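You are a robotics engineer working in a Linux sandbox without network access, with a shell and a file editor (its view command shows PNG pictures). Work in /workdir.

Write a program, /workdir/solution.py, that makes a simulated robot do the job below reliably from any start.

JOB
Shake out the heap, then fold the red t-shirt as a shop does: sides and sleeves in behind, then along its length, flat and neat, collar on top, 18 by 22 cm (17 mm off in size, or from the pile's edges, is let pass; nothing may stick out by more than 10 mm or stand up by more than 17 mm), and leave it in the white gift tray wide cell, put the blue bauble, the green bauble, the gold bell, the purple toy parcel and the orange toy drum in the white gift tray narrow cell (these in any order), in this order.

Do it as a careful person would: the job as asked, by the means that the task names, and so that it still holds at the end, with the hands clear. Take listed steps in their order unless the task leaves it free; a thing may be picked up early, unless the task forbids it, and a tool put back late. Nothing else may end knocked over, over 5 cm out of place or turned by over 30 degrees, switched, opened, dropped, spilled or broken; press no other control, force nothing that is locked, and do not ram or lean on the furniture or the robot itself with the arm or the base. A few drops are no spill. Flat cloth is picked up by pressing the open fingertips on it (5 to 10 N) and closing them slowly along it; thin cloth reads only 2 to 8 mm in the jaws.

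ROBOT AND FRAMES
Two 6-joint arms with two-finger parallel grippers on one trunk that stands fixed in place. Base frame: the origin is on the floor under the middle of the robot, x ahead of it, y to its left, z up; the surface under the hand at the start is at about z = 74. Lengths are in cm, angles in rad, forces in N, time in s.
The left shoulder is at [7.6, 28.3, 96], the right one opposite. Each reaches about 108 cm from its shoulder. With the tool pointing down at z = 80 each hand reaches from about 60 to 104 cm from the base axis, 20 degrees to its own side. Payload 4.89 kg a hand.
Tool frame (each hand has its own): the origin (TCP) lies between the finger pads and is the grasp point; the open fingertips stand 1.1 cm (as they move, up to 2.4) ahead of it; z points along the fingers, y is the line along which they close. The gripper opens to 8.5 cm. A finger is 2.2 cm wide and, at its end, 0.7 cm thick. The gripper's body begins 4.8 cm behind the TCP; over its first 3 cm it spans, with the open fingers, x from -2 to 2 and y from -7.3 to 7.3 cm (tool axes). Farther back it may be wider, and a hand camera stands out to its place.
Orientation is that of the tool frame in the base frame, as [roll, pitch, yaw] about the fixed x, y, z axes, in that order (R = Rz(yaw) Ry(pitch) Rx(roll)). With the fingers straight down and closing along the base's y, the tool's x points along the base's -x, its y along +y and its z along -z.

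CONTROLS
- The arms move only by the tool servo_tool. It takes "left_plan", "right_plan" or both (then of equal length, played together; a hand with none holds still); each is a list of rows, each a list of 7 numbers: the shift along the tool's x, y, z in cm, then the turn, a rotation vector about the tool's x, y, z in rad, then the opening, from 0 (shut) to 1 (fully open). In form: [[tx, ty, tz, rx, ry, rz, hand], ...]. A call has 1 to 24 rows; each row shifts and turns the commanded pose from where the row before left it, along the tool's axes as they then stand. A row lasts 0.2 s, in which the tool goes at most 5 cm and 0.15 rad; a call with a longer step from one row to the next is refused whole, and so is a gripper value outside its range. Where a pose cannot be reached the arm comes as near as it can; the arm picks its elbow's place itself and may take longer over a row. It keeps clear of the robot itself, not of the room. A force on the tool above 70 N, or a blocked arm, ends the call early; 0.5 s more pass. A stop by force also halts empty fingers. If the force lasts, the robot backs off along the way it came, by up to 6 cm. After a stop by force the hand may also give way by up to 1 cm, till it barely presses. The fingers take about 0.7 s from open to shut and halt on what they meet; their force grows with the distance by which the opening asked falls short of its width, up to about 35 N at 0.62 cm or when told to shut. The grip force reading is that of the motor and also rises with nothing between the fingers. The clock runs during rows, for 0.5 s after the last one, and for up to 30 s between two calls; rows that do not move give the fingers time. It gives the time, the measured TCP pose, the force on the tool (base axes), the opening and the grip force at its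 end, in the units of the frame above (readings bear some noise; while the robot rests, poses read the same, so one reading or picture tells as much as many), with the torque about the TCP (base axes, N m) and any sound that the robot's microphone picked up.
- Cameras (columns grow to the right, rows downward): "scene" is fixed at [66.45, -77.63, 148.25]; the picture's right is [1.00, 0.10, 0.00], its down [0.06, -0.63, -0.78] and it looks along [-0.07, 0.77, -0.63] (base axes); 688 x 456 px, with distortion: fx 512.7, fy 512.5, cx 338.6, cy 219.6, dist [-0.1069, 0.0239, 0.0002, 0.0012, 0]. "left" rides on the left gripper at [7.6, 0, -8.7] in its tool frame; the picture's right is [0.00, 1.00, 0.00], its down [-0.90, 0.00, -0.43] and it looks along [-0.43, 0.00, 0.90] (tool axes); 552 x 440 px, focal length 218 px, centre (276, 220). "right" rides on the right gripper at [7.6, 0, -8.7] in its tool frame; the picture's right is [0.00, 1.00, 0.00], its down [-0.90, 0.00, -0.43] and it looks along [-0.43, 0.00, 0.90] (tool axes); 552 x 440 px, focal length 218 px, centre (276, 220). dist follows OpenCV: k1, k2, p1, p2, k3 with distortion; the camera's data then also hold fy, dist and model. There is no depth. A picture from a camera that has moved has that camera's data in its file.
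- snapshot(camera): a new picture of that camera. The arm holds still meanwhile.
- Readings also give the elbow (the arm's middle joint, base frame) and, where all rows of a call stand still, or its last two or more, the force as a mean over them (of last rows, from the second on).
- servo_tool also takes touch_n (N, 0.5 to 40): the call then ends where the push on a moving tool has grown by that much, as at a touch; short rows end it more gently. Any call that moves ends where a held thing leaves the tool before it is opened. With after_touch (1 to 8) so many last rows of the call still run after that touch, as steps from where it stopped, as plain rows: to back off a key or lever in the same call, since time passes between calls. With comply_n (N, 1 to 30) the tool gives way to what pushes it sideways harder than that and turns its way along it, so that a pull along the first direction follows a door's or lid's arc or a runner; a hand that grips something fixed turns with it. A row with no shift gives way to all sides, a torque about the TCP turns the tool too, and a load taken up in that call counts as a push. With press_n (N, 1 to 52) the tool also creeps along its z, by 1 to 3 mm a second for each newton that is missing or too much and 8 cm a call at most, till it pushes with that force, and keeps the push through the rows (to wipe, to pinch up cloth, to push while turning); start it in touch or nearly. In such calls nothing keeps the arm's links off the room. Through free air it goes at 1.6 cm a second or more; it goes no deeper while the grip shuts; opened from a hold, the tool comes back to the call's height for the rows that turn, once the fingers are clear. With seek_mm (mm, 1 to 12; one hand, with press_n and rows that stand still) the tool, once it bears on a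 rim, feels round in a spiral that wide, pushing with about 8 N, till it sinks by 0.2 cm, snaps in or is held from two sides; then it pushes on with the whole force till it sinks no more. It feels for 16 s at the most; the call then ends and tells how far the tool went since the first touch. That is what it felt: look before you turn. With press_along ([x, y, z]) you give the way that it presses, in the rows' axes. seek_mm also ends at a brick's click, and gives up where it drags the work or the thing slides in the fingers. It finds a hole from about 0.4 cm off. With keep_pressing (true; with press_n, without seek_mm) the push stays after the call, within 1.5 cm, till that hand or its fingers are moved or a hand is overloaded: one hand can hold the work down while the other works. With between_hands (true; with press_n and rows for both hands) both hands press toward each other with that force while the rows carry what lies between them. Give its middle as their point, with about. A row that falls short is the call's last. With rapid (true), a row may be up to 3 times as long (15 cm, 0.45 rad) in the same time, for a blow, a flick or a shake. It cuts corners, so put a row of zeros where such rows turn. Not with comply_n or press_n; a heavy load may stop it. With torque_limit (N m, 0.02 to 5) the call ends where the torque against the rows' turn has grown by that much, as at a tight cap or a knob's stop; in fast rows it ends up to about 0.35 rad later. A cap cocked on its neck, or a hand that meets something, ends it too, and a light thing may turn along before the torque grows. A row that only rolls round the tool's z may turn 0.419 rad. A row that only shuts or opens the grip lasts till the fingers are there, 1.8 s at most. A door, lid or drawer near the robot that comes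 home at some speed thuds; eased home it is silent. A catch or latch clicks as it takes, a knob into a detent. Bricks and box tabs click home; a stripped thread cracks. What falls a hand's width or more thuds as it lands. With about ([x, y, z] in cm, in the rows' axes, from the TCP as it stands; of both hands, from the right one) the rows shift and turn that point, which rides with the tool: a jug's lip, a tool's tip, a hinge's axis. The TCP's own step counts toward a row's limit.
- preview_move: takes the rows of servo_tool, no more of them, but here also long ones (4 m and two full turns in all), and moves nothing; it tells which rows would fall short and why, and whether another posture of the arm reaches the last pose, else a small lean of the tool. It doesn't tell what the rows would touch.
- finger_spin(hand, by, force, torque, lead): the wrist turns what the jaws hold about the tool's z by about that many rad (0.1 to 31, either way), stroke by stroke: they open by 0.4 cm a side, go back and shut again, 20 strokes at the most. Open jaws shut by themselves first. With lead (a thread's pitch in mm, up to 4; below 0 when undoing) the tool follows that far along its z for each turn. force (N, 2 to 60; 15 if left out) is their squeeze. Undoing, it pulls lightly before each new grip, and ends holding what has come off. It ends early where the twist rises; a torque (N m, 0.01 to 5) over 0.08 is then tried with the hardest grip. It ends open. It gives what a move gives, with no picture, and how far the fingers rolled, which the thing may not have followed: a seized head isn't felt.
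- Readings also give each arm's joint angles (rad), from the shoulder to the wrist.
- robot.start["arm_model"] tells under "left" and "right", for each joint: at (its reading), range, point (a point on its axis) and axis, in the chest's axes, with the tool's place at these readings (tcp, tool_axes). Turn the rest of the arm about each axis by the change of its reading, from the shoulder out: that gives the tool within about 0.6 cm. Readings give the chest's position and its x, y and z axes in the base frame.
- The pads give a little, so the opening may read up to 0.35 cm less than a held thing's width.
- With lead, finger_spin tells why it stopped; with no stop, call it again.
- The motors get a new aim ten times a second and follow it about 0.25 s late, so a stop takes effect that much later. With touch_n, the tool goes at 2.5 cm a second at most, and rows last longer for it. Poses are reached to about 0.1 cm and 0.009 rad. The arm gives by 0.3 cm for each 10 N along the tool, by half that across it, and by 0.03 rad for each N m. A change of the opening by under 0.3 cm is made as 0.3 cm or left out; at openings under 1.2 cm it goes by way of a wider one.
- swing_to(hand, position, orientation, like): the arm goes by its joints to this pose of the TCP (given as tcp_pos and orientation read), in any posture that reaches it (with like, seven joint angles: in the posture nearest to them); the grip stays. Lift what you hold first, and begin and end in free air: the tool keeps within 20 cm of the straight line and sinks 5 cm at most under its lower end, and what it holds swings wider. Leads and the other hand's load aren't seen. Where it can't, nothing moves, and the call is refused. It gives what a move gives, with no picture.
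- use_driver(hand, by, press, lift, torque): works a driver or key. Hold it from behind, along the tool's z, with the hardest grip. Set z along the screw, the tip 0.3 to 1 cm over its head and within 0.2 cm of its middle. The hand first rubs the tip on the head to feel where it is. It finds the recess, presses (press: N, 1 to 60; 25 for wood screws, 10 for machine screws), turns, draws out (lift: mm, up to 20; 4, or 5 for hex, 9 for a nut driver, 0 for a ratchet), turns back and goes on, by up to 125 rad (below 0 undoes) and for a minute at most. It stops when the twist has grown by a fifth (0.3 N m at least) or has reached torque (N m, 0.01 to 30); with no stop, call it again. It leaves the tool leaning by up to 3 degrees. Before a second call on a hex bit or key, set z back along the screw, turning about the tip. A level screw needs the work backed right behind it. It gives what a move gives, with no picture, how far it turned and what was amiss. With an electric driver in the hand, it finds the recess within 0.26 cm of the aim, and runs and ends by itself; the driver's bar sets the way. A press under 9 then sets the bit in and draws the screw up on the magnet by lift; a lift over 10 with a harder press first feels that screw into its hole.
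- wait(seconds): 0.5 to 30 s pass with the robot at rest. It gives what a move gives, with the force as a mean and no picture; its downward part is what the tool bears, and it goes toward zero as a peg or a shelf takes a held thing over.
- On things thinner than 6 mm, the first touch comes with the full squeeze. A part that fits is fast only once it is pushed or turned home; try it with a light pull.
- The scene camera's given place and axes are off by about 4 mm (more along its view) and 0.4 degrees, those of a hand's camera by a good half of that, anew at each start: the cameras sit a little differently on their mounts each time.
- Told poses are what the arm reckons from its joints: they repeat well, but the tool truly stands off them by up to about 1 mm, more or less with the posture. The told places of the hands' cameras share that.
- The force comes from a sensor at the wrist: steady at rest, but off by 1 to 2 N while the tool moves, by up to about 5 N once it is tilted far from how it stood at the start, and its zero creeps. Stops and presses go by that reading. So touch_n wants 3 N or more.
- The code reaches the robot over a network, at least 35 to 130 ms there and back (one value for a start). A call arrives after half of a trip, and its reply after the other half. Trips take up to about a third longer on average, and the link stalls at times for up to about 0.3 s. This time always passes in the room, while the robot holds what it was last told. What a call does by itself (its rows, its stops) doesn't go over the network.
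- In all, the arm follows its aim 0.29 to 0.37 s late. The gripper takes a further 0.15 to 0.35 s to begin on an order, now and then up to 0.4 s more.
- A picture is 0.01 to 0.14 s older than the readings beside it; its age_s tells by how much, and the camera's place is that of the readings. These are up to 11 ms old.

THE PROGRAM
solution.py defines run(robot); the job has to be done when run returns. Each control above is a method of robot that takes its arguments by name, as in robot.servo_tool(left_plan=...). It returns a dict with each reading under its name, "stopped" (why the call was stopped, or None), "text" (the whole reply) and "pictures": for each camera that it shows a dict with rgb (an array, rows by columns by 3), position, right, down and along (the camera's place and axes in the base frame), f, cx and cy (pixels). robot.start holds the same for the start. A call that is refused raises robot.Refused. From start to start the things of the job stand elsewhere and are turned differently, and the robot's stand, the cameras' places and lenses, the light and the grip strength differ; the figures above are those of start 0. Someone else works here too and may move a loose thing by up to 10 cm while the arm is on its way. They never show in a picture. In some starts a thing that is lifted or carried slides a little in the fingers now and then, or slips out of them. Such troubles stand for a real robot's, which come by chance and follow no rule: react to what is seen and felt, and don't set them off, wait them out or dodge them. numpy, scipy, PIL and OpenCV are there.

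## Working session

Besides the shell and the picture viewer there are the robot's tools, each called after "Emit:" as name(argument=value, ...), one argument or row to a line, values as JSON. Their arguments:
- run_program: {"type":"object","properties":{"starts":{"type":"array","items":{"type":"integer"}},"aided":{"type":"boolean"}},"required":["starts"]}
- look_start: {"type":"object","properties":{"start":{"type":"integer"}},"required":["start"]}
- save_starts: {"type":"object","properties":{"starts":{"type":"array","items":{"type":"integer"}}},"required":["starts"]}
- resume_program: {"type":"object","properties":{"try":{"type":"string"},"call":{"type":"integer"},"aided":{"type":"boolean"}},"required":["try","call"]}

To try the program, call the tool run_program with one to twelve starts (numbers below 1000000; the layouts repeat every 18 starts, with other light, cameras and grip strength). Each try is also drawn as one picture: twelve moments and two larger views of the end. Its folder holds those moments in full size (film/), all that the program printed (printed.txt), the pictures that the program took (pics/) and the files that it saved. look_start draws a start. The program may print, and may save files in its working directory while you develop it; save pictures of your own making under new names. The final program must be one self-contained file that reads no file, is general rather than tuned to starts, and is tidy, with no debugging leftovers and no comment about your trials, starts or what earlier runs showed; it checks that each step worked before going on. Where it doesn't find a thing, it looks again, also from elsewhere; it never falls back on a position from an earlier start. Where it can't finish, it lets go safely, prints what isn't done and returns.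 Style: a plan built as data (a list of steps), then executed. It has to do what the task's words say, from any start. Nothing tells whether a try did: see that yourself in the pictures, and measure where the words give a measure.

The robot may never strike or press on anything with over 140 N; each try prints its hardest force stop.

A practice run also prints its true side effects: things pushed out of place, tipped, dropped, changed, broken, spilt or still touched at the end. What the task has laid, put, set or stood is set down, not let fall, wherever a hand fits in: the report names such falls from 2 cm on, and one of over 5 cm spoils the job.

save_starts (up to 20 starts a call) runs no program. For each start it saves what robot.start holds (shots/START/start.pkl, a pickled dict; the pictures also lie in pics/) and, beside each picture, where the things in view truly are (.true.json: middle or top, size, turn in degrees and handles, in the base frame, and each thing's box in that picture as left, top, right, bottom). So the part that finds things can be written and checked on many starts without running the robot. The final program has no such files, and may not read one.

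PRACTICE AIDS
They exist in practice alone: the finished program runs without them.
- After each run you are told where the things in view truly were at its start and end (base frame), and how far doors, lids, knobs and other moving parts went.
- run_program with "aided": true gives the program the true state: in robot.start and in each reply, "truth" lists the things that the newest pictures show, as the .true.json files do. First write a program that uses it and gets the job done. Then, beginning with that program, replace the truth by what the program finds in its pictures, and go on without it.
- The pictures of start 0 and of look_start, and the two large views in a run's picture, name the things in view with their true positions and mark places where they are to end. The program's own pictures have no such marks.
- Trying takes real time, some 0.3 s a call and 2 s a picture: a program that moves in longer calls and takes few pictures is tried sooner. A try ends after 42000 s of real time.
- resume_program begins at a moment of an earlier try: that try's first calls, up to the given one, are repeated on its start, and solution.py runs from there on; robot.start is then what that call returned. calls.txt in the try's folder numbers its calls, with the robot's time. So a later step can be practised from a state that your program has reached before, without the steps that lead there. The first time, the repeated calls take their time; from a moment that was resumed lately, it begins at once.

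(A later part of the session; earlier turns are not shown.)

Emit:
run_program(
  starts=[1008,1009,1010,1011,1012,1013,1014,1015,1016,1017,1018,1019],
)

```text
start 1008: the program ran to its end; ended at 754 s after 389 calls; force stops 0; side effects: none; picture: runs/046_start1008/film.png
truly, at the start (base frame, cm): white gift tray wide cell top [56.0, 23.6, 74.4], turned -90.0 degrees; red t-shirt middle [50.0, -19.2, 77.6], its own corners (two of the hem, then the upper outer ends) [[43.8, -19.6, 74.1], [49.0, -19.1, 74.1], [53.7, -28.8, 74.1], [45.5, -12.3, 74.1]], the middle of its top edge [56.6, -20.7, 75.0], 18% lying open; blue bauble middle [37.0, 11.4, 76.5], turned -86.0 degrees; white gift tray narrow cell top [56.0, 8.6, 74.4], turned -90.0 degrees; green bauble middle [37.4, 5.4, 76.5], turned -86.0 degrees; gold bell middle [36.7, 17.4, 75.9], turned -86.0 degrees; purple toy parcel middle [36.3, 23.4, 75.8], turned -80.0 degrees; orange toy drum middle [35.9, 29.4, 75.7], turned -86.0 degrees; shirt carton middle [86.9, -27.2, 76.5], turned -101.0 degrees; white gift tray middle [56.0, 20.5, 76.0], turned -90.0 degrees
truly, at the end (base frame, cm): white gift tray wide cell top [56.1, 23.6, 74.4], turned -90.0 degrees; red t-shirt middle [53.3, 23.3, 76.0], its own corners (two of the hem, then the upper outer ends) [[63.4, 28.5, 76.3], [62.7, 17.5, 75.9], [59.3, 25.7, 77.3], [56.8, 19.9, 75.9]], the middle of its top edge [64.0, 24.8, 75.2], 27% lying open; blue bauble middle [61.4, 8.1, 76.4], turned -86.0 degrees; white gift tray narrow cell top [56.1, 8.6, 74.4], turned -90.0 degrees; green bauble middle [51.4, 8.2, 76.4], turned -86.0 degrees; gold bell middle [56.3, 8.7, 75.9], turned -85.0 degrees; purple toy parcel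 middle [66.6, 8.2, 75.8], turned -90.0 degrees; orange toy drum middle [46.2, 8.4, 75.7], turned -86.0 degrees; white gift tray middle [56.1, 20.5, 76.0], turned -90.0 degrees; trimmings card middle [36.9, 17.4, 74.4], turned -85.0 degrees; checked tea towel middle [89.7, 12.1, 76.9], its own corners [[81.0, 22.6, 76.1], [88.7, 21.5, 74.1], [95.7, 1.6, 74.2], [83.9, 17.1, 80.3]], 16% lying open
   3 s  Done: find the mat.
  55 s  Done: shake out the heap.
 156 s  Done: spread the shirt.
 182 s  Done: fold the left side in.
 207 s  Done: fold the right side in.
The pile is 19.2 to 20.6 cm wide, 21.2 cm long and 4.1 cm high; its edges stick out by 0.8 cm, the hem by -0.0 cm, and it stands up by 1.5 cm.
 264 s  Could not fold it into the wide cell: the pile is off in size.
 396 s  Done: shake out the heap.
 495 s  Done: spread the shirt.
 522 s  Done: fold the left side in.
 546 s  Done: fold the right side in.
The pile is 18.7 to 19.1 cm wide, 22.2 cm long and 4.1 cm high; its edges stick out by 0.7 cm, the hem by -0.7 cm, and it stands up by 1.4 cm.
 601 s  Done: fold it into the wide cell.
 613 s  Done: find the trinkets.
 638 s  Done: pack the purple toy parcel.
 672 s  Done: pack the orange toy drum.
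 696 s  Done: pack the gold bell.
 722 s  Done: pack the blue bauble.
 747 s  Done: pack the green bauble.
 752 s  Done: see all five in the narrow cell.
All steps are done.

start 1009: the program ran to its end; ended at 428 s after 261 calls; force stops 0; side effects: none; picture: runs/046_start1009/film.png
truly, at the start (base frame, cm): white gift tray wide cell top [56.0, 18.6, 74.4], turned -90.0 degrees; red t-shirt middle [49.0, -25.9, 77.6], its own corners (two of the hem, then the upper outer ends) [[55.2, -25.4, 74.1], [49.9, -25.9, 74.1], [45.3, -16.2, 74.1], [53.4, -32.7, 74.1]], the middle of its top edge [42.4, -24.4, 75.0], 18% lying open; blue bauble middle [35.7, 10.2, 76.5], turned -87.0 degrees; white gift tray narrow cell top [56.0, 3.6, 74.4], turned -90.0 degrees; green bauble middle [36.0, 4.2, 76.5], turned -87.0 degrees; gold bell middle [35.3, 16.1, 75.9], turned -87.0 degrees; purple toy parcel middle [34.9, 22.1, 75.8], turned -81.0 degrees; orange toy drum middle [34.6, 28.1, 75.7], turned -87.0 degrees; white gift tray middle [56.0, 15.5, 76.0], turned -90.0 degrees; trimmings card middle [35.3, 16.1, 74.4], turned -87.0 degrees
truly, at the end (base frame, cm): white gift tray wide cell top [56.0, 18.6, 74.4], turned -90.0 degrees; red t-shirt middle [53.7, 19.0, 76.0], its own corners (two of the hem, then the upper outer ends) [[65.7, 19.7, 75.2], [60.6, 19.0, 76.2], [57.0, 23.9, 76.0], [57.1, 12.7, 75.2]], the middle of its top edge [64.4, 18.9, 76.1], 24% lying open; blue bauble middle [61.1, 3.2, 76.4], turned -87.0 degrees; white gift tray narrow cell top [56.0, 3.6, 74.4], turned -90.0 degrees; green bauble middle [51.3, 3.3, 76.4], turned -86.0 degrees; gold bell middle [56.1, 3.8, 75.9], turned -86.0 degrees; purple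 toy parcel middle [66.2, 3.4, 75.8], turned -90.0 degrees; orange toy drum middle [46.0, 3.4, 75.7], turned -86.0 degrees; white gift tray middle [56.0, 15.5, 76.0], turned -90.0 degrees; trimmings card middle [35.3, 16.1, 74.4], turned -87.0 degrees; checked tea towel middle [89.7, 7.1, 76.9], its own corners [[81.0, 17.6, 76.1], [88.7, 16.5, 74.1], [95.7, -3.4, 74.2], [83.9, 12.1, 80.3]], 16% lying open
   2 s  Done: find the mat.
  60 s  Done: shake out the heap.
 156 s  Done: spread the shirt.
 181 s  Done: fold the left side in.
 204 s  Done: fold the right side in.
The pile is 17.0 to 17.5 cm wide, 22.8 cm long and 3.9 cm high; its edges stick out by 0.7 cm, the hem by 0.1 cm, and it stands up by 1.0 cm.
 255 s  Done: fold it into the wide cell.
 270 s  Done: find the trinkets.
 296 s  Done: pack the purple toy parcel.
 335 s  Done: pack the orange toy drum.
 367 s  Done: pack the gold bell.
 394 s  Done: pack the blue bauble.
 421 s  Done: pack the green bauble.
 426 s  Done: see all five in the narrow cell.
All steps are done.

start 1010: the program ran to its end; ended at 876 s after 452 calls; force stops 0; side effects: none; picture: runs/046_start1010/film.png
truly, at the start (base frame, cm): white gift tray wide cell top [56.0, 23.6, 74.4], turned -90.0 degrees; red t-shirt middle [50.0, -19.2, 77.6], its own corners (two of the hem, then the upper outer ends) [[43.8, -19.6, 74.1], [49.0, -19.1, 74.1], [53.7, -28.8, 74.1], [45.5, -12.3, 74.1]], the middle of its top edge [56.6, -20.7, 75.0], 18% lying open; blue bauble middle [37.3, 15.1, 76.5], turned -88.0 degrees; white gift tray narrow cell top [56.0, 8.6, 74.4], turned -90.0 degrees; green bauble middle [37.5, 9.1, 76.5], turned -88.0 degrees; gold bell middle [37.2, 21.1, 75.9], turned -88.0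 degrees; purple toy parcel middle [37.0, 27.1, 75.8], turned -82.0 degrees; orange toy drum middle [36.8, 33.1, 75.7], turned -88.0 degrees; white gift tray middle [56.0, 20.5, 76.0], turned -90.0 degrees; shirt carton middle [87.1, -27.9, 76.5], turned -84.0 degrees; checked tea towel middle [89.7, 12.1, 76.9], its own corners [[81.0, 22.6, 76.1], [88.7, 21.5, 74.1], [95.7, 1.6, 74.2], [83.9, 17.1, 80.3]], 16% lying open
truly, at the end (base frame, cm): white gift tray wide cell top [56.0, 23.6, 74.4], turned -90.0 degrees; red t-shirt middle [58.7, 24.1, 76.0], its own corners (two of the hem, then the upper outer ends) [[46.7, 20.7, 75.2], [47.8, 26.2, 75.8], [53.8, 19.6, 76.4], [56.4, 30.1, 76.3]], the middle of its top edge [49.0, 24.9, 75.7], 24% lying open; blue bauble middle [60.8, 8.3, 76.4], turned -89.0 degrees; white gift tray narrow cell top [56.0, 8.6, 74.4], turned -90.0 degrees; green bauble middle [50.9, 8.3, 76.4], turned -88.0 degrees; gold bell middle [55.8, 8.9, 75.9], turned -88.0 degrees; purple toy parcel middle [66.0, 8.2, 75.8], turned -90.0 degrees; orange toy drum middle [45.8, 8.5, 75.7], turned -88.0 degrees; white gift tray middle [56.0, 20.5, 76.0], turned -90.0 degrees; trimmings card middle [37.2, 21.1, 74.4], turned -88.0 degrees; checked tea towel middle [89.7, 12.1, 76.9], its own corners [[81.0, 22.6, 76.1], [88.7, 21.5, 74.1], [95.7, 1.6, 74.2], [83.9, 17.1, 80.3]], 16% lying open
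   3 s  Done: find the mat.
 111 s  Done: shake out the heap.
 205 s  Done: spread the shirt.
 227 s  Done: fold the left side in.
 254 s  Done: fold the right side in.
The pile is 16.1 to 17.4 cm wide, 21.7 cm long and 4.9 cm high; its edges stick out by 1.1 cm, the hem by 1.2 cm, and it stands up by 1.5 cm.
 305 s  Could not fold it into the wide cell: the pile is off in size.
 489 s  Done: shake out the heap.
 587 s  Done: spread the shirt.
 614 s  Done: fold the left side in.
 640 s  Done: fold the right side in.
The pile is 16.6 to 17.9 cm wide, 20.8 cm long and 4.3 cm high; its edges stick out by 0.7 cm, the hem by -0.7 cm, and it stands up by 1.2 cm.
 692 s  Done: fold it into the wide cell.
 708 s  Done: find the trinkets.
 734 s  Done: pack the purple toy parcel.
 774 s  Done: pack the orange toy drum.
 813 s  Done: pack the gold bell.
 841 s  Done: pack the blue bauble.
 868 s  Done: pack the green bauble.
 874 s  Done: see all five in the narrow cell.
All steps are done.

start 1011: the program ran to its end; ended at 1988 s after 905 calls; force stops 0; side effects: none; picture: runs/046_start1011/film.png
truly, at the start (base frame, cm): white gift tray wide cell top [66.0, 23.6, 74.4], turned -90.0 degrees; red t-shirt middle [60.0, -19.2, 77.6], its own corners (two of the hem, then the upper outer ends) [[53.8, -19.6, 74.1], [59.0, -19.2, 74.1], [63.7, -28.8, 74.1], [55.5, -12.4, 74.1]], the middle of its top edge [66.6, -20.7, 75.0], 18% lying open; blue bauble middle [45.8, 10.3, 76.5], turned -86.0 degrees; white gift tray narrow cell top [66.0, 8.6, 74.4], turned -90.0 degrees; green bauble middle [46.2, 4.3, 76.5], turned -86.0 degrees; gold bell middle [45.4, 16.3, 75.9], turned -86.0 degrees; purple toy parcel middle [45.0, 22.3, 75.8],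 turned -80.0 degrees; orange toy drum middle [44.6, 28.2, 75.7], turned -86.0 degrees; white gift tray middle [66.0, 20.5, 76.0], turned -90.0 degrees; trimmings card middle [45.4, 16.3, 74.4], turned -86.0 degrees
truly, at the end (base frame, cm): white gift tray wide cell top [66.0, 23.6, 74.4], turned -90.0 degrees; red t-shirt middle [63.1, 23.3, 76.3], its own corners (two of the hem, then the upper outer ends) [[73.7, 29.2, 75.6], [70.4, 21.7, 74.9], [66.9, 24.5, 77.4], [67.0, 22.8, 76.5]], the middle of its top edge [72.6, 20.4, 74.6], 23% lying open; blue bauble middle [70.9, 8.2, 76.4], turned -86.0 degrees; white gift tray narrow cell top [66.0, 8.6, 74.4], turned -90.0 degrees; green bauble middle [61.3, 8.3, 76.4], turned -87.0 degrees; gold bell middle [66.1, 8.8, 75.9], turned -86.0 degrees; purple toy parcel middle [76.2, 8.2, 75.8], turned -90.0 degrees; orange toy drum middle [55.9, 8.5, 75.7], turned -85.0 degrees; white gift tray middle [66.0, 20.5, 76.0], turned -90.0 degrees; trimmings card middle [45.6, 16.3, 74.4], turned -86.0 degrees; checked tea towel middle [99.7, 12.1, 76.9], its own corners [[91.0, 22.5, 76.1], [98.7, 21.5, 74.1], [105.7, 1.5, 74.2], [93.9, 17.1, 80.3]], 16% lying open
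   5 s  Done: find the mat.
  66 s  Done: shake out the heap.
 161 s  Done: spread the shirt.
 184 s  Done: fold the left side in.
 209 s  Done: fold the right side in.
The pile is 16.9 to 17.6 cm wide, 21.4 cm long and 4.1 cm high; its edges stick out by 0.4 cm, the hem by 0.2 cm, and it stands up by 1.7 cm.
 261 s  Could not fold it into the wide cell: the pile is not flat.
 509 s  Done: shake out the heap.
 577 s  Done: spread the shirt.
 599 s  Done: fold the left side in.
 626 s  Done: fold the right side in.
The pile is 16.8 to 17.2 cm wide, 20.9 cm long and 4.5 cm high; its edges stick out by 0.2 cm, the hem by -0.1 cm, and it stands up by 1.8 cm.
 679 s  Could not fold it into the wide cell: the pile is not flat.
 868 s  Done: shake out the heap.
 912 s  Could not spread the shirt: no pair of corners lies free.
1023 s  Done: shake out the heap.
1093 s  Done: spread the shirt.
1121 s  Done: fold the left side in.
1148 s  Done: fold the right side in.
The pile is 15.5 to 16.1 cm wide, 21.2 cm long and 5.5 cm high; its edges stick out by 0.4 cm, the hem by 0.7 cm, and it stands up by 2.6 cm.
1201 s  Could not fold it into the wide cell: the pile is off in size.
1335 s  Done: shake out the heap.
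1368 s  Could not spread the shirt: no pair of corners lies free.
1423 s  Done: shake out the heap.
1460 s  Could not spread the shirt: no pair of corners lies free.
1629 s  Done: shake out the heap.
1722 s  Done: spread the shirt.
1744 s  Done: fold the left side in.
1765 s  Done: fold the right side in.
The pile is 16.7 to 19.1 cm wide, 20.4 cm long and 4.6 cm high; its edges stick out by 1.7 cm, the hem by -1.1 cm, and it stands up by 1.1 cm.
1818 s  Could not fold it into the wide cell: something sticks out of the pile.
1831 s  Done: find the trinkets.
1857 s  Done: pack the purple toy parcel.
1896 s  Done: pack the orange toy drum.
1926 s  Done: pack the gold bell.
1953 s  Done: pack the blue bauble.
1980 s  Done: pack the green bauble.
1985 s  Done: see all five in the narrow cell.
Not done: fold it into the wide cell.

start 1012: the program ran to its end; ended at 457 s after 271 calls; force stops 0; side effects: none; picture: runs/046_start1012/film.png
truly, at the start (base frame, cm): white gift tray wide cell top [56.0, 18.6, 74.4], turned -90.0 degrees; red t-shirt middle [49.0, -25.9, 77.6], its own corners (two of the hem, then the upper outer ends) [[55.2, -25.4, 74.1], [49.9, -25.9, 74.1], [45.3, -16.2, 74.1], [53.4, -32.7, 74.1]], the middle of its top edge [42.4, -24.4, 75.0], 18% lying open; blue bauble middle [36.9, 12.3, 76.5], turned -89.0 degrees; white gift tray narrow cell top [56.0, 3.6, 74.4], turned -90.0 degrees; green bauble middle [37.1, 6.3, 76.5], turned -89.0 degrees; gold bell middle [36.8, 18.3, 75.9], turned -89.0 degrees; purple toy parcel middle [36.7, 24.3, 75.8], turned -83.0 degrees; orange toy drum middle [36.6, 30.3, 75.7], turned -89.0 degrees; white gift tray middle [56.0, 15.5, 76.0], turned -90.0 degrees; trimmings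 card middle [36.8, 18.3, 74.4], turned -89.0 degrees
truly, at the end (base frame, cm): white gift tray wide cell top [56.0, 18.6, 74.4], turned -90.0 degrees; red t-shirt middle [53.3, 18.8, 75.7], its own corners (two of the hem, then the upper outer ends) [[65.9, 22.2, 75.2], [64.1, 12.8, 75.8], [57.4, 22.8, 76.1], [56.1, 15.1, 75.9]], the middle of its top edge [63.4, 18.7, 75.4], 25% lying open; blue bauble middle [61.0, 3.5, 76.4], turned -89.0 degrees; white gift tray narrow cell top [56.0, 3.6, 74.4], turned -90.0 degrees; green bauble middle [51.2, 3.5, 76.4], turned -88.0 degrees; gold bell middle [56.0, 4.0, 75.9], turned -89.0 degrees; purple toy parcel middle [66.1, 3.4, 75.8], turned -90.0 degrees; orange toy drum middle [46.0, 3.7, 75.7], turned -88.0 degrees; white gift tray middle [56.0, 15.5, 76.0], turned -90.0 degrees; trimmings card middle [37.0, 18.3, 74.4], turned -88.0 degrees; checked tea towel middle [89.7, 7.1, 76.9], its own corners [[81.0, 17.6, 76.1], [88.7, 16.5, 74.1], [95.7, -3.4, 74.2], [83.9, 12.1, 80.3]], 16% lying open
   2 s  Done: find the mat.
  64 s  Done: shake out the heap.
 162 s  Done: spread the shirt.
 188 s  Done: fold the left side in.
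 214 s  Done: fold the right side in.
The pile is 17.1 to 17.8 cm wide, 22.2 cm long and 3.6 cm high; its edges stick out by 0.5 cm, the hem by 0.1 cm, and it stands up by 1.0 cm.
 270 s  Done: fold it into the wide cell.
 287 s  Done: find the trinkets.
 315 s  Done: pack the purple toy parcel.
 351 s  Done: pack the orange toy drum.
 386 s  Done: pack the gold bell.
 422 s  Done: pack the blue bauble.
 448 s  Done: pack the green bauble.
 453 s  Done: see all five in the narrow cell.
All steps are done.

start 1013: the program ran to its end; ended at 434 s after 260 calls; force stops 0; side effects: none; picture: runs/046_start1013/film.png
truly, at the start (base frame, cm): white gift tray wide cell top [51.0, 23.6, 74.4], turned -90.0 degrees; red t-shirt middle [44.0, -20.9, 77.6], its own corners (two of the hem, then the upper outer ends) [[50.2, -20.4, 74.1], [44.9, -20.9, 74.1], [40.3, -11.2, 74.1], [48.4, -27.7, 74.1]], the middle of its top edge [37.4, -19.4, 75.0], 18% lying open; blue bauble middle [31.0, 13.6, 76.5], turned -84.0 degrees; white gift tray narrow cell top [51.0, 8.6, 74.4], turned -90.0 degrees; green bauble middle [31.6, 7.6, 76.5], turned -84.0 degrees; gold bell middle [30.4, 19.6, 75.9], turned -84.0 degrees; purple toy parcel middle [29.8, 25.5, 75.8], turned -78.0 degrees; orange toy drum middle [29.3, 31.5, 75.7], turned -84.0 degrees; white gift tray middle [51.0, 20.5, 76.0], turned -90.0 degrees; trimmings card middle [30.4, 19.6, 74.4], turned -84.0 degrees; checked tea towel middle [84.7, 12.1, 76.9], its own corners [[76.0, 22.6, 76.1], [83.7, 21.5, 74.1], [90.7, 1.6, 74.2], [78.9, 17.1, 80.3]], 16% lying open
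truly, at the end (base frame, cm): white gift tray wide cell top [51.0, 23.6, 74.4], turned -90.0 degrees; red t-shirt middle [48.4, 23.9, 76.0], its own corners (two of the hem, then the upper outer ends) [[60.2, 32.0, 76.0], [54.6, 21.2, 75.5], [49.6, 28.0, 77.0], [51.9, 19.0, 75.3]], the middle of its top edge [58.9, 21.3, 74.6], 27% lying open; blue bauble middle [55.9, 8.2, 76.4], turned -85.0 degrees; white gift tray narrow cell top [51.0, 8.6, 74.4], turned -90.0 degrees; green bauble middle [46.1, 8.3, 76.4], turned -84.0 degrees; gold bell middle [51.0, 8.8, 75.9], turned -84.0 degrees; purple toy parcel middle [61.1, 8.1, 75.8], turned -90.0 degrees; orange toy drum middle [40.8, 8.2, 75.7], turned -84.0 degrees; white gift tray middle [51.0, 20.5, 76.0], turned -90.0 degrees; trimmings card middle [30.4, 19.6, 74.4], turned -84.0 degrees; checked tea towel middle [84.7, 12.1, 76.9], its own corners [[76.0, 22.6, 76.1], [83.7, 21.5, 74.1], [90.7, 1.6, 74.2], [78.9, 17.1, 80.3]], 16% lying open
   3 s  Done: find the mat.
  60 s  Done: shake out the heap.
 153 s  Done: spread the shirt.
 180 s  Done: fold the left side in.
 206 s  Done: fold the right side in.
The cloth hides the tray; going by the look just before.
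The pile is 18.3 to 19.4 cm wide, 21.2 cm long and 4.2 cm high; its edges stick out by 0.8 cm, the hem by -0.4 cm, and it stands up by 1.5 cm.
 259 s  Done: fold it into the wide cell.
 272 s  Done: find the trinkets.
 299 s  Done: pack the purple toy parcel.
 337 s  Done: pack the orange toy drum.
 371 s  Done: pack the gold bell.
 399 s  Done: pack the blue bauble.
 426 s  Done: pack the green bauble.
 432 s  Done: see all five in the narrow cell.
All steps are done.

start 1014: the program ran to its end; ended at 1564 s after 770 calls; force stops 0; side effects: none; picture: runs/046_start1014/film.png
truly, at the start (base frame, cm): white gift tray wide cell top [56.0, 18.6, 74.4], turned -90.0 degrees; red t-shirt middle [50.0, -24.2, 77.6], its own corners (two of the hem, then the upper outer ends) [[43.8, -24.6, 74.1], [49.0, -24.1, 74.1], [53.7, -33.8, 74.1], [45.5, -17.3, 74.1]], the middle of its top edge [56.6, -25.7, 75.0], 18% lying open; blue bauble middle [36.1, 12.8, 76.5], turned -81.0 degrees; white gift tray narrow cell top [56.0, 3.6, 74.4], turned -90.0 degrees; green bauble middle [37.1, 6.8, 76.5], turned -81.0 degrees; gold bell middle [35.1, 18.7, 75.9], turned -81.0 degrees; purple toy parcel middle [34.1, 24.6, 75.8], turned -75.0 degrees; orange toy drum middle [33.1, 30.5, 75.7], turned -81.0 degrees; white gift tray middle [56.0, 15.5, 76.0], turned -90.0 degrees; trimmings card middle [35.1, 18.7, 74.4], turned -81.0 degrees
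truly, at the end (base frame, cm): white gift tray wide cell top [56.2, 18.6, 74.4], turned -90.0 degrees; red t-shirt middle [54.0, 18.8, 75.7], its own corners (two of the hem, then the upper outer ends) [[65.9, 22.5, 75.5], [65.4, 11.0, 76.3], [57.2, 22.6, 76.4], [57.6, 17.0, 75.0]], the middle of its top edge [64.0, 19.0, 76.0], 27% lying open; blue bauble middle [62.1, 3.4, 76.4], turned -80.0 degrees; white gift tray narrow cell top [56.3, 3.5, 74.4], turned -90.0 degrees; green bauble middle [51.8, 3.2, 76.4], turned -80.0 degrees; gold bell middle [56.7, 3.8, 75.9], turned -81.0 degrees; purple toy parcel middle [67.2, 3.5, 75.8], turned -90.0 degrees; orange toy drum middle [46.6, 3.5, 75.7], turned -81.0 degrees; white gift tray middle [56.2, 15.4, 76.0], turned -90.0 degrees; checked tea towel middle [89.7, 7.1, 76.9], its own corners [[81.0, 17.6, 76.1], [88.7, 16.5, 74.1], [95.7, -3.4, 74.2], [83.9, 12.1, 80.3]], 16% lying open; trimmings card middle [35.6, 18.7, 74.4], turned -79.0 degrees
   2 s  Done: find the mat.
  56 s  Done: shake out the heap.
 148 s  Done: spread the shirt.
 173 s  Done: fold the left side in.
 200 s  Done: fold the right side in.
The cloth hides the tray; going by the look just before.
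The pile is 17.6 to 19.2 cm wide, 21.0 cm long and 4.3 cm high; its edges stick out by 0.9 cm, the hem by -0.7 cm, and it stands up by 1.1 cm.
 251 s  Could not fold it into the wide cell: the pile is not flat.
 378 s  Done: shake out the heap.
 490 s  Done: spread the shirt.
 517 s  Could not fold the left side in: the fold is not straight.
 629 s  Done: shake out the heap.
 719 s  Done: spread the shirt.
 745 s  Done: fold the left side in.
 772 s  Done: fold the right side in.
The pile is 18.6 to 19.8 cm wide, 21.9 cm long and 3.2 cm high; its edges stick out by 0.8 cm, the hem by 0.3 cm, and it stands up by 0.6 cm.
 822 s  Could not fold it into the wide cell: the pile is off in size.
 862 s  Could not shake out the heap: no red shirt in view.
1080 s  Could not shake out the heap: its sleeves do not come free.
1138 s  Done: shake out the heap.
1167 s  Could not spread the shirt: no pair of corners lies free.
1221 s  Done: shake out the heap.
1287 s  Done: spread the shirt.
1312 s  Done: fold the left side in.
1338 s  Could not fold the right side in: the strip is 17.7 to 19.1 cm wide.
The pile is 18.5 to 19.5 cm wide, 21.8 cm long and 3.6 cm high; its edges stick out by 0.5 cm, the hem by 0.2 cm, and it stands up by 1.2 cm.
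1388 s  Done: fold it into the wide cell.
1403 s  Done: find the trinkets.
1428 s  Done: pack the purple toy parcel.
1464 s  Done: pack the orange toy drum.
1497 s  Done: pack the gold bell.
1531 s  Done: pack the blue bauble.
1556 s  Done: pack the green bauble.
1561 s  Done: see all five in the narrow cell.
Not done: fold the right side in.

start 1015: the program ran to its end; ended at 408 s after 248 calls; force stops 0; side effects: none; picture: runs/046_start1015/film.png
truly, at the start (base frame, cm): white gift tray wide cell top [51.0, 23.6, 74.4], turned -90.0 degrees; red t-shirt middle [44.0, -20.9, 77.6], its own corners (two of the hem, then the upper outer ends) [[50.2, -20.4, 74.1], [44.9, -20.9, 74.1], [40.3, -11.2, 74.1], [48.4, -27.7, 74.1]], the middle of its top edge [37.4, -19.4, 75.0], 18% lying open; blue bauble middle [31.0, 9.7, 76.5], turned -93.0 degrees; white gift tray narrow cell top [51.0, 8.6, 74.4], turned -90.0 degrees; green bauble middle [30.7, 3.7, 76.5], turned -93.0 degrees; gold bell middle [31.4, 15.7, 75.9], turned -93.0 degrees; purple toy parcel middle [31.7, 21.7, 75.8], turned -87.0 degrees; orange toy drum middle [32.0, 27.7, 75.7], turned -93.0 degrees; white gift tray middle [51.0, 20.5, 76.0], turned -90.0 degrees; shirt carton middle [80.4, -27.6, 76.5], turned -81.0 degrees
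truly, at the end (base frame, cm): white gift tray wide cell top [51.0, 23.6, 74.4], turned -90.0 degrees; red t-shirt middle [48.0, 24.5, 75.9], its own corners (two of the hem, then the upper outer ends) [[60.2, 28.1, 75.3], [57.0, 20.2, 75.6], [50.6, 27.9, 77.3], [51.2, 18.4, 75.5]], the middle of its top edge [58.9, 24.4, 75.5], 25% lying open; blue bauble middle [56.4, 8.4, 76.4], turned -93.0 degrees; white gift tray narrow cell top [51.0, 8.6, 74.4], turned -90.0 degrees; green bauble middle [46.3, 8.5, 76.4], turned -93.0 degrees; gold bell middle [51.1, 9.0, 75.9], turned -93.0 degrees; purple toy parcel middle [61.4, 8.4, 75.8], turned -90.0 degrees; orange toy drum middle [41.3, 8.6, 75.7], turned -94.0 degrees; white gift tray middle [51.0, 20.5, 76.0], turned -90.0 degrees; trimmings card middle [31.8, 15.7, 74.4], turned -92.0 degrees; checked tea towel middle [84.7, 12.1, 76.9], its own corners [[76.0, 22.6, 76.1], [83.7, 21.5, 74.1], [90.7, 1.6, 74.2], [78.9, 17.1, 80.3]], 16% lying open
   3 s  Done: find the mat.
  63 s  Done: shake out the heap.
 156 s  Done: spread the shirt.
 183 s  Done: fold the left side in.
 208 s  Done: fold the right side in.
The pile is 17.5 to 18.1 cm wide, 21.8 cm long and 3.4 cm high; its edges stick out by 0.5 cm, the hem by -0.5 cm, and it stands up by 0.5 cm.
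 259 s  Done: fold it into the wide cell.
 271 s  Done: find the trinkets.
 296 s  Done: pack the purple toy parcel.
 327 s  Done: pack the orange toy drum.
 351 s  Done: pack the gold bell.
 376 s  Done: pack the blue bauble.
 401 s  Done: pack the green bauble.
 406 s  Done: see all five in the narrow cell.
All steps are done.

start 1016: the program ran to its end; ended at 2333 s after 1072 calls; force stops 0; side effects: none; picture: runs/046_start1016/film.png
truly, at the start (base frame, cm): white gift tray wide cell top [56.0, 23.6, 74.4], turned -90.0 degrees; red t-shirt middle [50.0, -19.2, 77.6], its own corners (two of the hem, then the upper outer ends) [[43.8, -19.6, 74.1], [49.0, -19.1, 74.1], [53.7, -28.8, 74.1], [45.5, -12.3, 74.1]], the middle of its top edge [56.6, -20.7, 75.0], 18% lying open; blue bauble middle [36.0, 20.1, 76.5], turned -85.0 degrees; white gift tray narrow cell top [56.0, 8.6, 74.4], turned -90.0 degrees; green bauble middle [36.5, 14.1, 76.5], turned -85.0 degrees; gold bell middle [35.5, 26.1, 75.9], turned -85.0 degrees; purple toy parcel middle [34.9, 32.0, 75.8], turned -79.0 degrees; orange toy drum middle [34.4, 38.0, 75.7], turned -85.0 degrees; white gift tray middle [56.0, 20.5, 76.0], turned -90.0 degrees; trimmings card middle [35.5, 26.1, 74.4], turned -85.0 degrees
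truly, at the end (base frame, cm): white gift tray wide cell top [56.0, 23.6, 74.4], turned -90.0 degrees; red t-shirt middle [53.2, 23.3, 76.0], its own corners (two of the hem, then the upper outer ends) [[64.9, 25.5, 75.5], [66.1, 19.8, 76.4], [54.0, 26.3, 76.9], [55.3, 18.3, 75.9]], the middle of its top edge [62.1, 21.8, 76.8], 25% lying open; blue bauble middle [60.7, 8.6, 76.4], turned -85.0 degrees; white gift tray narrow cell top [56.0, 8.6, 74.4], turned -90.0 degrees; green bauble middle [50.9, 8.4, 76.4], turned -85.0 degrees; gold bell middle [55.7, 8.8, 75.9], turned -85.0 degrees; purple toy parcel middle [65.9, 8.3, 75.8], turned -90.0 degrees; orange toy drum middle [45.7, 8.5, 75.7], turned -84.0 degrees; white gift tray middle [56.0, 20.5, 76.0], turned -90.0 degrees; checked tea towel middle [89.7, 12.1, 76.9], its own corners [[81.0, 22.6, 76.1], [88.7, 21.5, 74.1], [95.7, 1.6, 74.2], [83.9, 17.1, 80.3]], 16% lying open; trimmings card middle [35.3, 26.1, 74.4], turned -85.0 degrees
   3 s  Done: find the mat.
  61 s  Done: shake out the heap.
 122 s  Done: spread the shirt.
 148 s  Done: fold the left side in.
 174 s  Done: fold the right side in.
The pile is 18.8 to 20.7 cm wide, 21.0 cm long and 5.2 cm high; its edges stick out by 1.5 cm, the hem by -0.0 cm, and it stands up by 2.5 cm.
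 226 s  Could not fold it into the wide cell: the pile is off in size.
 360 s  Done: shake out the heap.
 458 s  Done: spread the shirt.
 484 s  Could not fold the left side in: the fold is not straight.
 593 s  Done: shake out the heap.
 695 s  Could not spread the shirt: no pair of corners lies free.
 819 s  Done: shake out the heap.
 912 s  Could not spread the shirt: the left hand lost what it held.
1033 s  Done: shake out the heap.
1128 s  Done: spread the shirt.
1154 s  Done: fold the left side in.
1181 s  Done: fold the right side in.
The pile is 16.3 to 17.7 cm wide, 22.4 cm long and 4.8 cm high; its edges stick out by 1.1 cm, the hem by 0.6 cm, and it stands up by 1.7 cm.
1233 s  Could not fold it into the wide cell: the pile is off in size.
1463 s  Could not shake out the heap: its sleeves do not come free.
1575 s  Done: shake out the heap.
1639 s  Could not spread the shirt: the left hand lost what it held.
1873 s  Done: shake out the heap.
2045 s  Done: spread the shirt.
2071 s  Done: fold the left side in.
2097 s  Done: fold the right side in.
The pile is 16.9 to 17.4 cm wide, 22.7 cm long and 5.1 cm high; its edges stick out by 1.0 cm, the hem by 2.0 cm, and it stands up by 2.2 cm.
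2149 s  Could not fold it into the wide cell: something sticks out of the pile.
2163 s  Done: find the trinkets.
2190 s  Done: pack the purple toy parcel.
2225 s  Done: pack the orange toy drum.
2263 s  Done: pack the gold bell.
2298 s  Done: pack the blue bauble.
2326 s  Done: pack the green bauble.
2331 s  Done: see all five in the narrow cell.
Not done: fold it into the wide cell.

start 1017: the program ran to its end; ended at 832 s after 432 calls; force stops 0; side effects: none; picture: runs/046_start1017/film.png
truly, at the start (base frame, cm): white gift tray wide cell top [56.0, 23.6, 74.4], turned -90.0 degrees; red t-shirt middle [49.0, -20.9, 77.6], its own corners (two of the hem, then the upper outer ends) [[55.2, -20.4, 74.1], [49.9, -20.9, 74.1], [45.3, -11.2, 74.1], [53.4, -27.7, 74.1]], the middle of its top edge [42.4, -19.4, 75.0], 18% lying open; blue bauble middle [37.2, 13.5, 76.5], turned -88.0 degrees; white gift tray narrow cell top [56.0, 8.6, 74.4], turned -90.0 degrees; green bauble middle [37.4, 7.5, 76.5], turned -88.0 degrees; gold bell middle [37.0, 19.5, 75.9], turned -88.0 degrees; purple toy parcel middle [36.8, 25.5, 75.8], turned -82.0 degrees; orange toy drum middle [36.5, 31.5, 75.7], turned -88.0 degrees; white gift tray middle [56.0, 20.5, 76.0], turned -90.0 degrees; trimmings card middle [37.0, 19.5, 74.4], turned -88.0 degrees
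truly, at the end (base frame, cm): white gift tray wide cell top [56.0, 23.6, 74.4], turned -90.0 degrees; red t-shirt middle [53.9, 23.0, 76.0], its own corners (two of the hem, then the upper outer ends) [[63.6, 26.5, 76.6], [63.8, 22.1, 75.6], [56.0, 25.5, 76.1], [57.0, 21.7, 75.7]], the middle of its top edge [63.9, 19.6, 76.3], 24% lying open; blue bauble middle [60.5, 8.5, 76.4], turned -88.0 degrees; white gift tray narrow cell top [55.9, 8.6, 74.4], turned -90.0 degrees; green bauble middle [50.9, 8.4, 76.4], turned -88.0 degrees; gold bell middle [55.8, 9.0, 75.9], turned -88.0 degrees; purple toy parcel middle [65.9, 8.5, 75.8], turned -90.0 degrees; orange toy drum middle [45.5, 8.7, 75.7], turned -88.0 degrees; white gift tray middle [56.0, 20.5, 76.0], turned -90.0 degrees; trimmings card middle [36.7, 19.5, 74.4], turned -89.0 degrees; checked tea towel middle [89.7, 12.1, 76.9], its own corners [[81.0, 22.6, 76.1], [88.7, 21.5, 74.1], [95.7, 1.6, 74.2], [83.9, 17.1, 80.3]], 16% lying open
   3 s  Done: find the mat.
  64 s  Done: shake out the heap.
 162 s  Done: spread the shirt.
 188 s  Done: fold the left side in.
 213 s  Done: fold the right side in.
The pile is 16.6 to 18.1 cm wide, 21.9 cm long and 4.2 cm high; its edges stick out by 1.0 cm, the hem by 0.5 cm, and it stands up by 0.9 cm.
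 268 s  Could not fold it into the wide cell: something sticks out of the pile.
 502 s  Done: shake out the heap.
 564 s  Done: spread the shirt.
 590 s  Done: fold the left side in.
 616 s  Done: fold the right side in.
The pile is 16.8 to 17.8 cm wide, 21.4 cm long and 4.1 cm high; its edges stick out by 0.7 cm, the hem by -0.0 cm, and it stands up by 1.1 cm.
 669 s  Done: fold it into the wide cell.
 681 s  Done: find the trinkets.
 708 s  Done: pack the purple toy parcel.
 740 s  Done: pack the orange toy drum.
 772 s  Done: pack the gold bell.
 798 s  Done: pack the blue bauble.
 824 s  Done: pack the green bauble.
 829 s  Done: see all five in the narrow cell.
All steps are done.

start 1018: the program ran to its end; ended at 749 s after 386 calls; force stops 0; side effects: none; picture: runs/046_start1018/film.png
truly, at the start (base frame, cm): white gift tray wide cell top [56.0, 28.6, 74.4], turned -90.0 degrees; red t-shirt middle [50.0, -14.2, 77.6], its own corners (two of the hem, then the upper outer ends) [[43.8, -14.6, 74.1], [49.0, -14.1, 74.1], [53.7, -23.8, 74.1], [45.5, -7.3, 74.1]], the middle of its top edge [56.6, -15.7, 75.0], 18% lying open; blue bauble middle [35.8, 16.5, 76.5], turned -93.0 degrees; white gift tray narrow cell top [56.0, 13.6, 74.4], turned -90.0 degrees; green bauble middle [35.5, 10.5, 76.5], turned -93.0 degrees; gold bell middle [36.1, 22.5, 75.9], turned -93.0 degrees; purple toy parcel middle [36.4, 28.4, 75.8], turned -87.0 degrees; orange toy drum middle [36.7, 34.4, 75.7], turned -93.0 degrees; white gift tray middle [56.0, 25.5, 76.0], turned -90.0 degrees; trimmings card middle [36.1, 22.5, 74.4], turned -93.0 degrees
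truly, at the end (base frame, cm): white gift tray wide cell top [56.0, 28.6, 74.4], turned -90.0 degrees; red t-shirt middle [53.5, 29.1, 76.1], its own corners (two of the hem, then the upper outer ends) [[65.1, 31.2, 75.1], [63.3, 25.9, 75.1], [56.8, 32.6, 77.4], [56.4, 27.7, 75.6]], the middle of its top edge [63.0, 29.3, 75.1], 25% lying open; blue bauble middle [60.7, 13.2, 76.4], turned -93.0 degrees; white gift tray narrow cell top [56.0, 13.6, 74.4], turned -90.0 degrees; green bauble middle [51.0, 13.5, 76.4], turned -93.0 degrees; gold bell middle [55.8, 13.8, 75.9], turned -93.0 degrees; purple toy parcel middle [66.0, 13.3, 75.8], turned -90.0 degrees; orange toy drum middle [45.9, 13.5, 75.7], turned -93.0 degrees; white gift tray middle [56.0, 25.5, 76.0], turned -90.0 degrees; trimmings card middle [36.1, 22.5, 74.4], turned -93.0 degrees; checked tea towel middle [89.7, 17.1, 76.9], its own corners [[81.0, 27.6, 76.1], [88.7, 26.5, 74.1], [95.7, 6.6, 74.2], [83.9, 22.1, 80.3]], 16% lying open
   2 s  Done: find the mat.
  55 s  Done: shake out the heap.
  86 s  Done: spread the shirt.
 111 s  Done: fold the left side in.
 136 s  Done: fold the right side in.
The pile is 17.5 to 18.2 cm wide, 22.3 cm long and 3.5 cm high; its edges stick out by 1.1 cm, the hem by 1.0 cm, and it stands up by 0.8 cm.
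 196 s  Could not fold it into the wide cell: something sticks out of the pile.
 383 s  Done: shake out the heap.
 477 s  Done: spread the shirt.
 502 s  Done: fold the left side in.
 528 s  Done: fold the right side in.
The pile is 17.6 to 18.2 cm wide, 21.4 cm long and 4.2 cm high; its edges stick out by 0.7 cm, the hem by 0.2 cm, and it stands up by 0.9 cm.
 582 s  Done: fold it into the wide cell.
 596 s  Done: find the trinkets.
 624 s  Done: pack the purple toy parcel.
 658 s  Done: pack the orange toy drum.
 683 s  Done: pack the gold bell.
 712 s  Done: pack the blue bauble.
 740 s  Done: pack the green bauble.
 746 s  Done: see all five in the narrow cell.
All steps are done.

start 1019: the program ran to its end; ended at 1934 s after 881 calls; force stops 0; side effects: none; picture: runs/046_start1019/film.png
truly, at the start (base frame, cm): white gift tray wide cell top [51.0, 8.6, 74.4], turned -90.0 degrees; red t-shirt middle [44.0, -35.8, 77.6], its own corners (two of the hem, then the upper outer ends) [[50.2, -35.4, 74.1], [44.9, -35.9, 74.1], [40.3, -26.2, 74.1], [48.5, -42.7, 74.1]], the middle of its top edge [37.4, -34.3, 75.0], 18% lying open; blue bauble middle [31.2, -3.8, 76.5], turned -94.0 degrees; white gift tray narrow cell top [51.0, -6.4, 74.4], turned -90.0 degrees; green bauble middle [30.8, -9.8, 76.5], turned -94.0 degrees; gold bell middle [31.6, 2.2, 75.9], turned -94.0 degrees; purple toy parcel middle [32.0, 8.2, 75.8], turned -88.0 degrees; orange toy drum middle [32.3, 14.2, 75.7], turned -94.0 degrees; white gift tray middle [51.0, 5.5, 76.0], turned -90.0 degrees; shirt carton middle [81.3, -44.5, 76.5], turned -100.0 degrees; checked tea towel middle [84.7, -2.9, 76.9], its own corners [[76.0, 7.6, 76.1], [83.7,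 6.6, 74.1], [90.7, -13.4, 74.2], [78.9, 2.2, 80.3]], 16% lying open
truly, at the end (base frame, cm): white gift tray wide cell top [51.0, 8.7, 74.4], turned -90.0 degrees; red t-shirt middle [48.6, 8.3, 75.7], its own corners (two of the hem, then the upper outer ends) [[59.4, 13.1, 74.9], [59.1, 3.6, 75.6], [52.9, 11.7, 76.3], [50.9, 5.4, 74.9]], the middle of its top edge [59.0, 9.1, 74.7], 27% lying open; blue bauble middle [56.4, -6.8, 76.4], turned -94.0 degrees; white gift tray narrow cell top [51.0, -6.4, 74.4], turned -90.0 degrees; green bauble middle [46.3, -6.8, 76.4], turned -93.0 degrees; gold bell middle [51.1, -6.4, 75.9], turned -93.0 degrees; purple toy parcel middle [61.4, -6.9, 75.8], turned -91.0 degrees; orange toy drum middle [41.2, -6.5, 75.7], turned -94.0 degrees; white gift tray middle [51.0, 5.5, 76.0], turned -90.0 degrees; trimmings card middle [31.8, 2.2, 74.4], turned -93.0 degrees; checked tea towel middle [84.7, -2.9, 76.9], its own corners [[76.0, 7.6, 76.1], [83.7, 6.6, 74.1], [90.7, -13.4, 74.2], [78.9, 2.2, 80.3]], 16% lying open
   2 s  Done: find the mat.
  64 s  Done: shake out the heap.
 158 s  Done: spread the shirt.
 188 s  Done: fold the left side in.
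 216 s  Done: fold the right side in.
The pile is 17.2 to 17.8 cm wide, 21.4 cm long and 5.0 cm high; its edges stick out by 0.4 cm, the hem by -0.1 cm, and it stands up by 2.1 cm.
 269 s  Could not fold it into the wide cell: the pile is not flat.
 338 s  Done: shake out the heap.
 366 s  Could not spread the shirt: no pair of corners lies free.
 487 s  Done: shake out the heap.
 583 s  Done: spread the shirt.
 612 s  Could not fold the left side in: the fold is not straight.
 733 s  Done: shake out the heap.
 827 s  Done: spread the shirt.
 856 s  Done: fold the left side in.
 884 s  Done: fold the right side in.
The pile is 18.2 to 19.7 cm wide, 21.8 cm long and 4.0 cm high; its edges stick out by 0.9 cm, the hem by 0.3 cm, and it stands up by 1.0 cm.
 939 s  Could not fold it into the wide cell: the pile is off in size.
1067 s  Done: shake out the heap.
1158 s  Done: spread the shirt.
1185 s  Done: fold the left side in.
1212 s  Could not fold the right side in: the fold is not straight.
1318 s  Done: shake out the heap.
1421 s  Done: spread the shirt.
1447 s  Done: fold the left side in.
1451 s  Could not fold the right side in: the left hand stopped 9 cm short (out of reach).
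1571 s  Done: shake out the heap.
1671 s  Done: spread the shirt.
1694 s  Done: fold the left side in.
1721 s  Done: fold the right side in.
The pile is 18.7 to 19.7 cm wide, 21.7 cm long and 3.2 cm high; its edges stick out by 0.7 cm, the hem by -0.4 cm, and it stands up by 0.6 cm.
1776 s  Could not fold it into the wide cell: the pile is off in size.
1788 s  Done: find the trinkets.
1814 s  Done: pack the purple toy parcel.
1847 s  Done: pack the orange toy drum.
1873 s  Done: pack the gold bell.
1899 s  Done: pack the blue bauble.
1926 s  Done: pack the green bauble.
1931 s  Done: see all five in the narrow cell.
Not done: fold it into the wide cell.
```

```bash
cd /workdir; ls -la --time-style=full-iso runs/046_start10*/printed.txt | awk '{print $7,$9}'; ls runs/046_start1009 runs/046_start1009/film runs/046_start1009/pics | head -80 | tr '\n' ' '
```

```text
13:39:33.406586060 runs/046_start1008/printed.txt
12:33:57.422762821 runs/046_start1009/printed.txt
13:53:59.756164116 runs/046_start1010/printed.txt
17:00:50.626043686 runs/046_start1011/printed.txt
12:36:57.710754724 runs/046_start1012/printed.txt
12:28:46.777008178 runs/046_start1013/printed.txt
15:56:40.622227938 runs/046_start1014/printed.txt
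12:31:25.918874939 runs/046_start1015/printed.txt
17:59:13.077886394 runs/046_start1016/printed.txt
13:50:45.334797504 runs/046_start1017/printed.txt
13:44:41.934743223 runs/046_start1018/printed.txt
16:53:09.430064397 runs/046_start1019/printed.txt
runs/046_start1009: calls.txt film film.png pics printed.txt solution.py  runs/046_start1009/film: 00_0s.png 01_31s.png 02_48s.png 03_75s.png 04_99s.png 05_124s.png 06_149s.png 07_196s.png 08_248s.png 09_307s.png 10_360s.png 11_428s.png  runs/046_start1009/pics: 000_left.json 000_left.png 000_right.json 000_right.png 000_scene.json 000_scene.png 002_right.json 002_right.png 004_right.json 004_right.png 017_left.json 017_left.png 039_right.json 039_right.png 055_right.json 055_right.png 073_right.json 073_right.png 090_right.json 090_right.png 102_right.json 102_right.png 112_right.json 112_right.png 114_left.json 114_left.png 122_left.json 122_left.png 137_left.json 137_left.png 139_left.json 139_left.png 141_left.json 141_left.png 143_left.json 143_left.png 148_right.json 148_right.png 151_right.json 151_right.png 154_right.json 154_right.png 157_right.json 157_right.png 160_right.json 160_right.png 163_right.json 163_right.png 177_right.json 177_right.png 180_right.json 180_right.png 183_right.json 183_right.png 186_right.json 186_right.png 189_right.json 
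```

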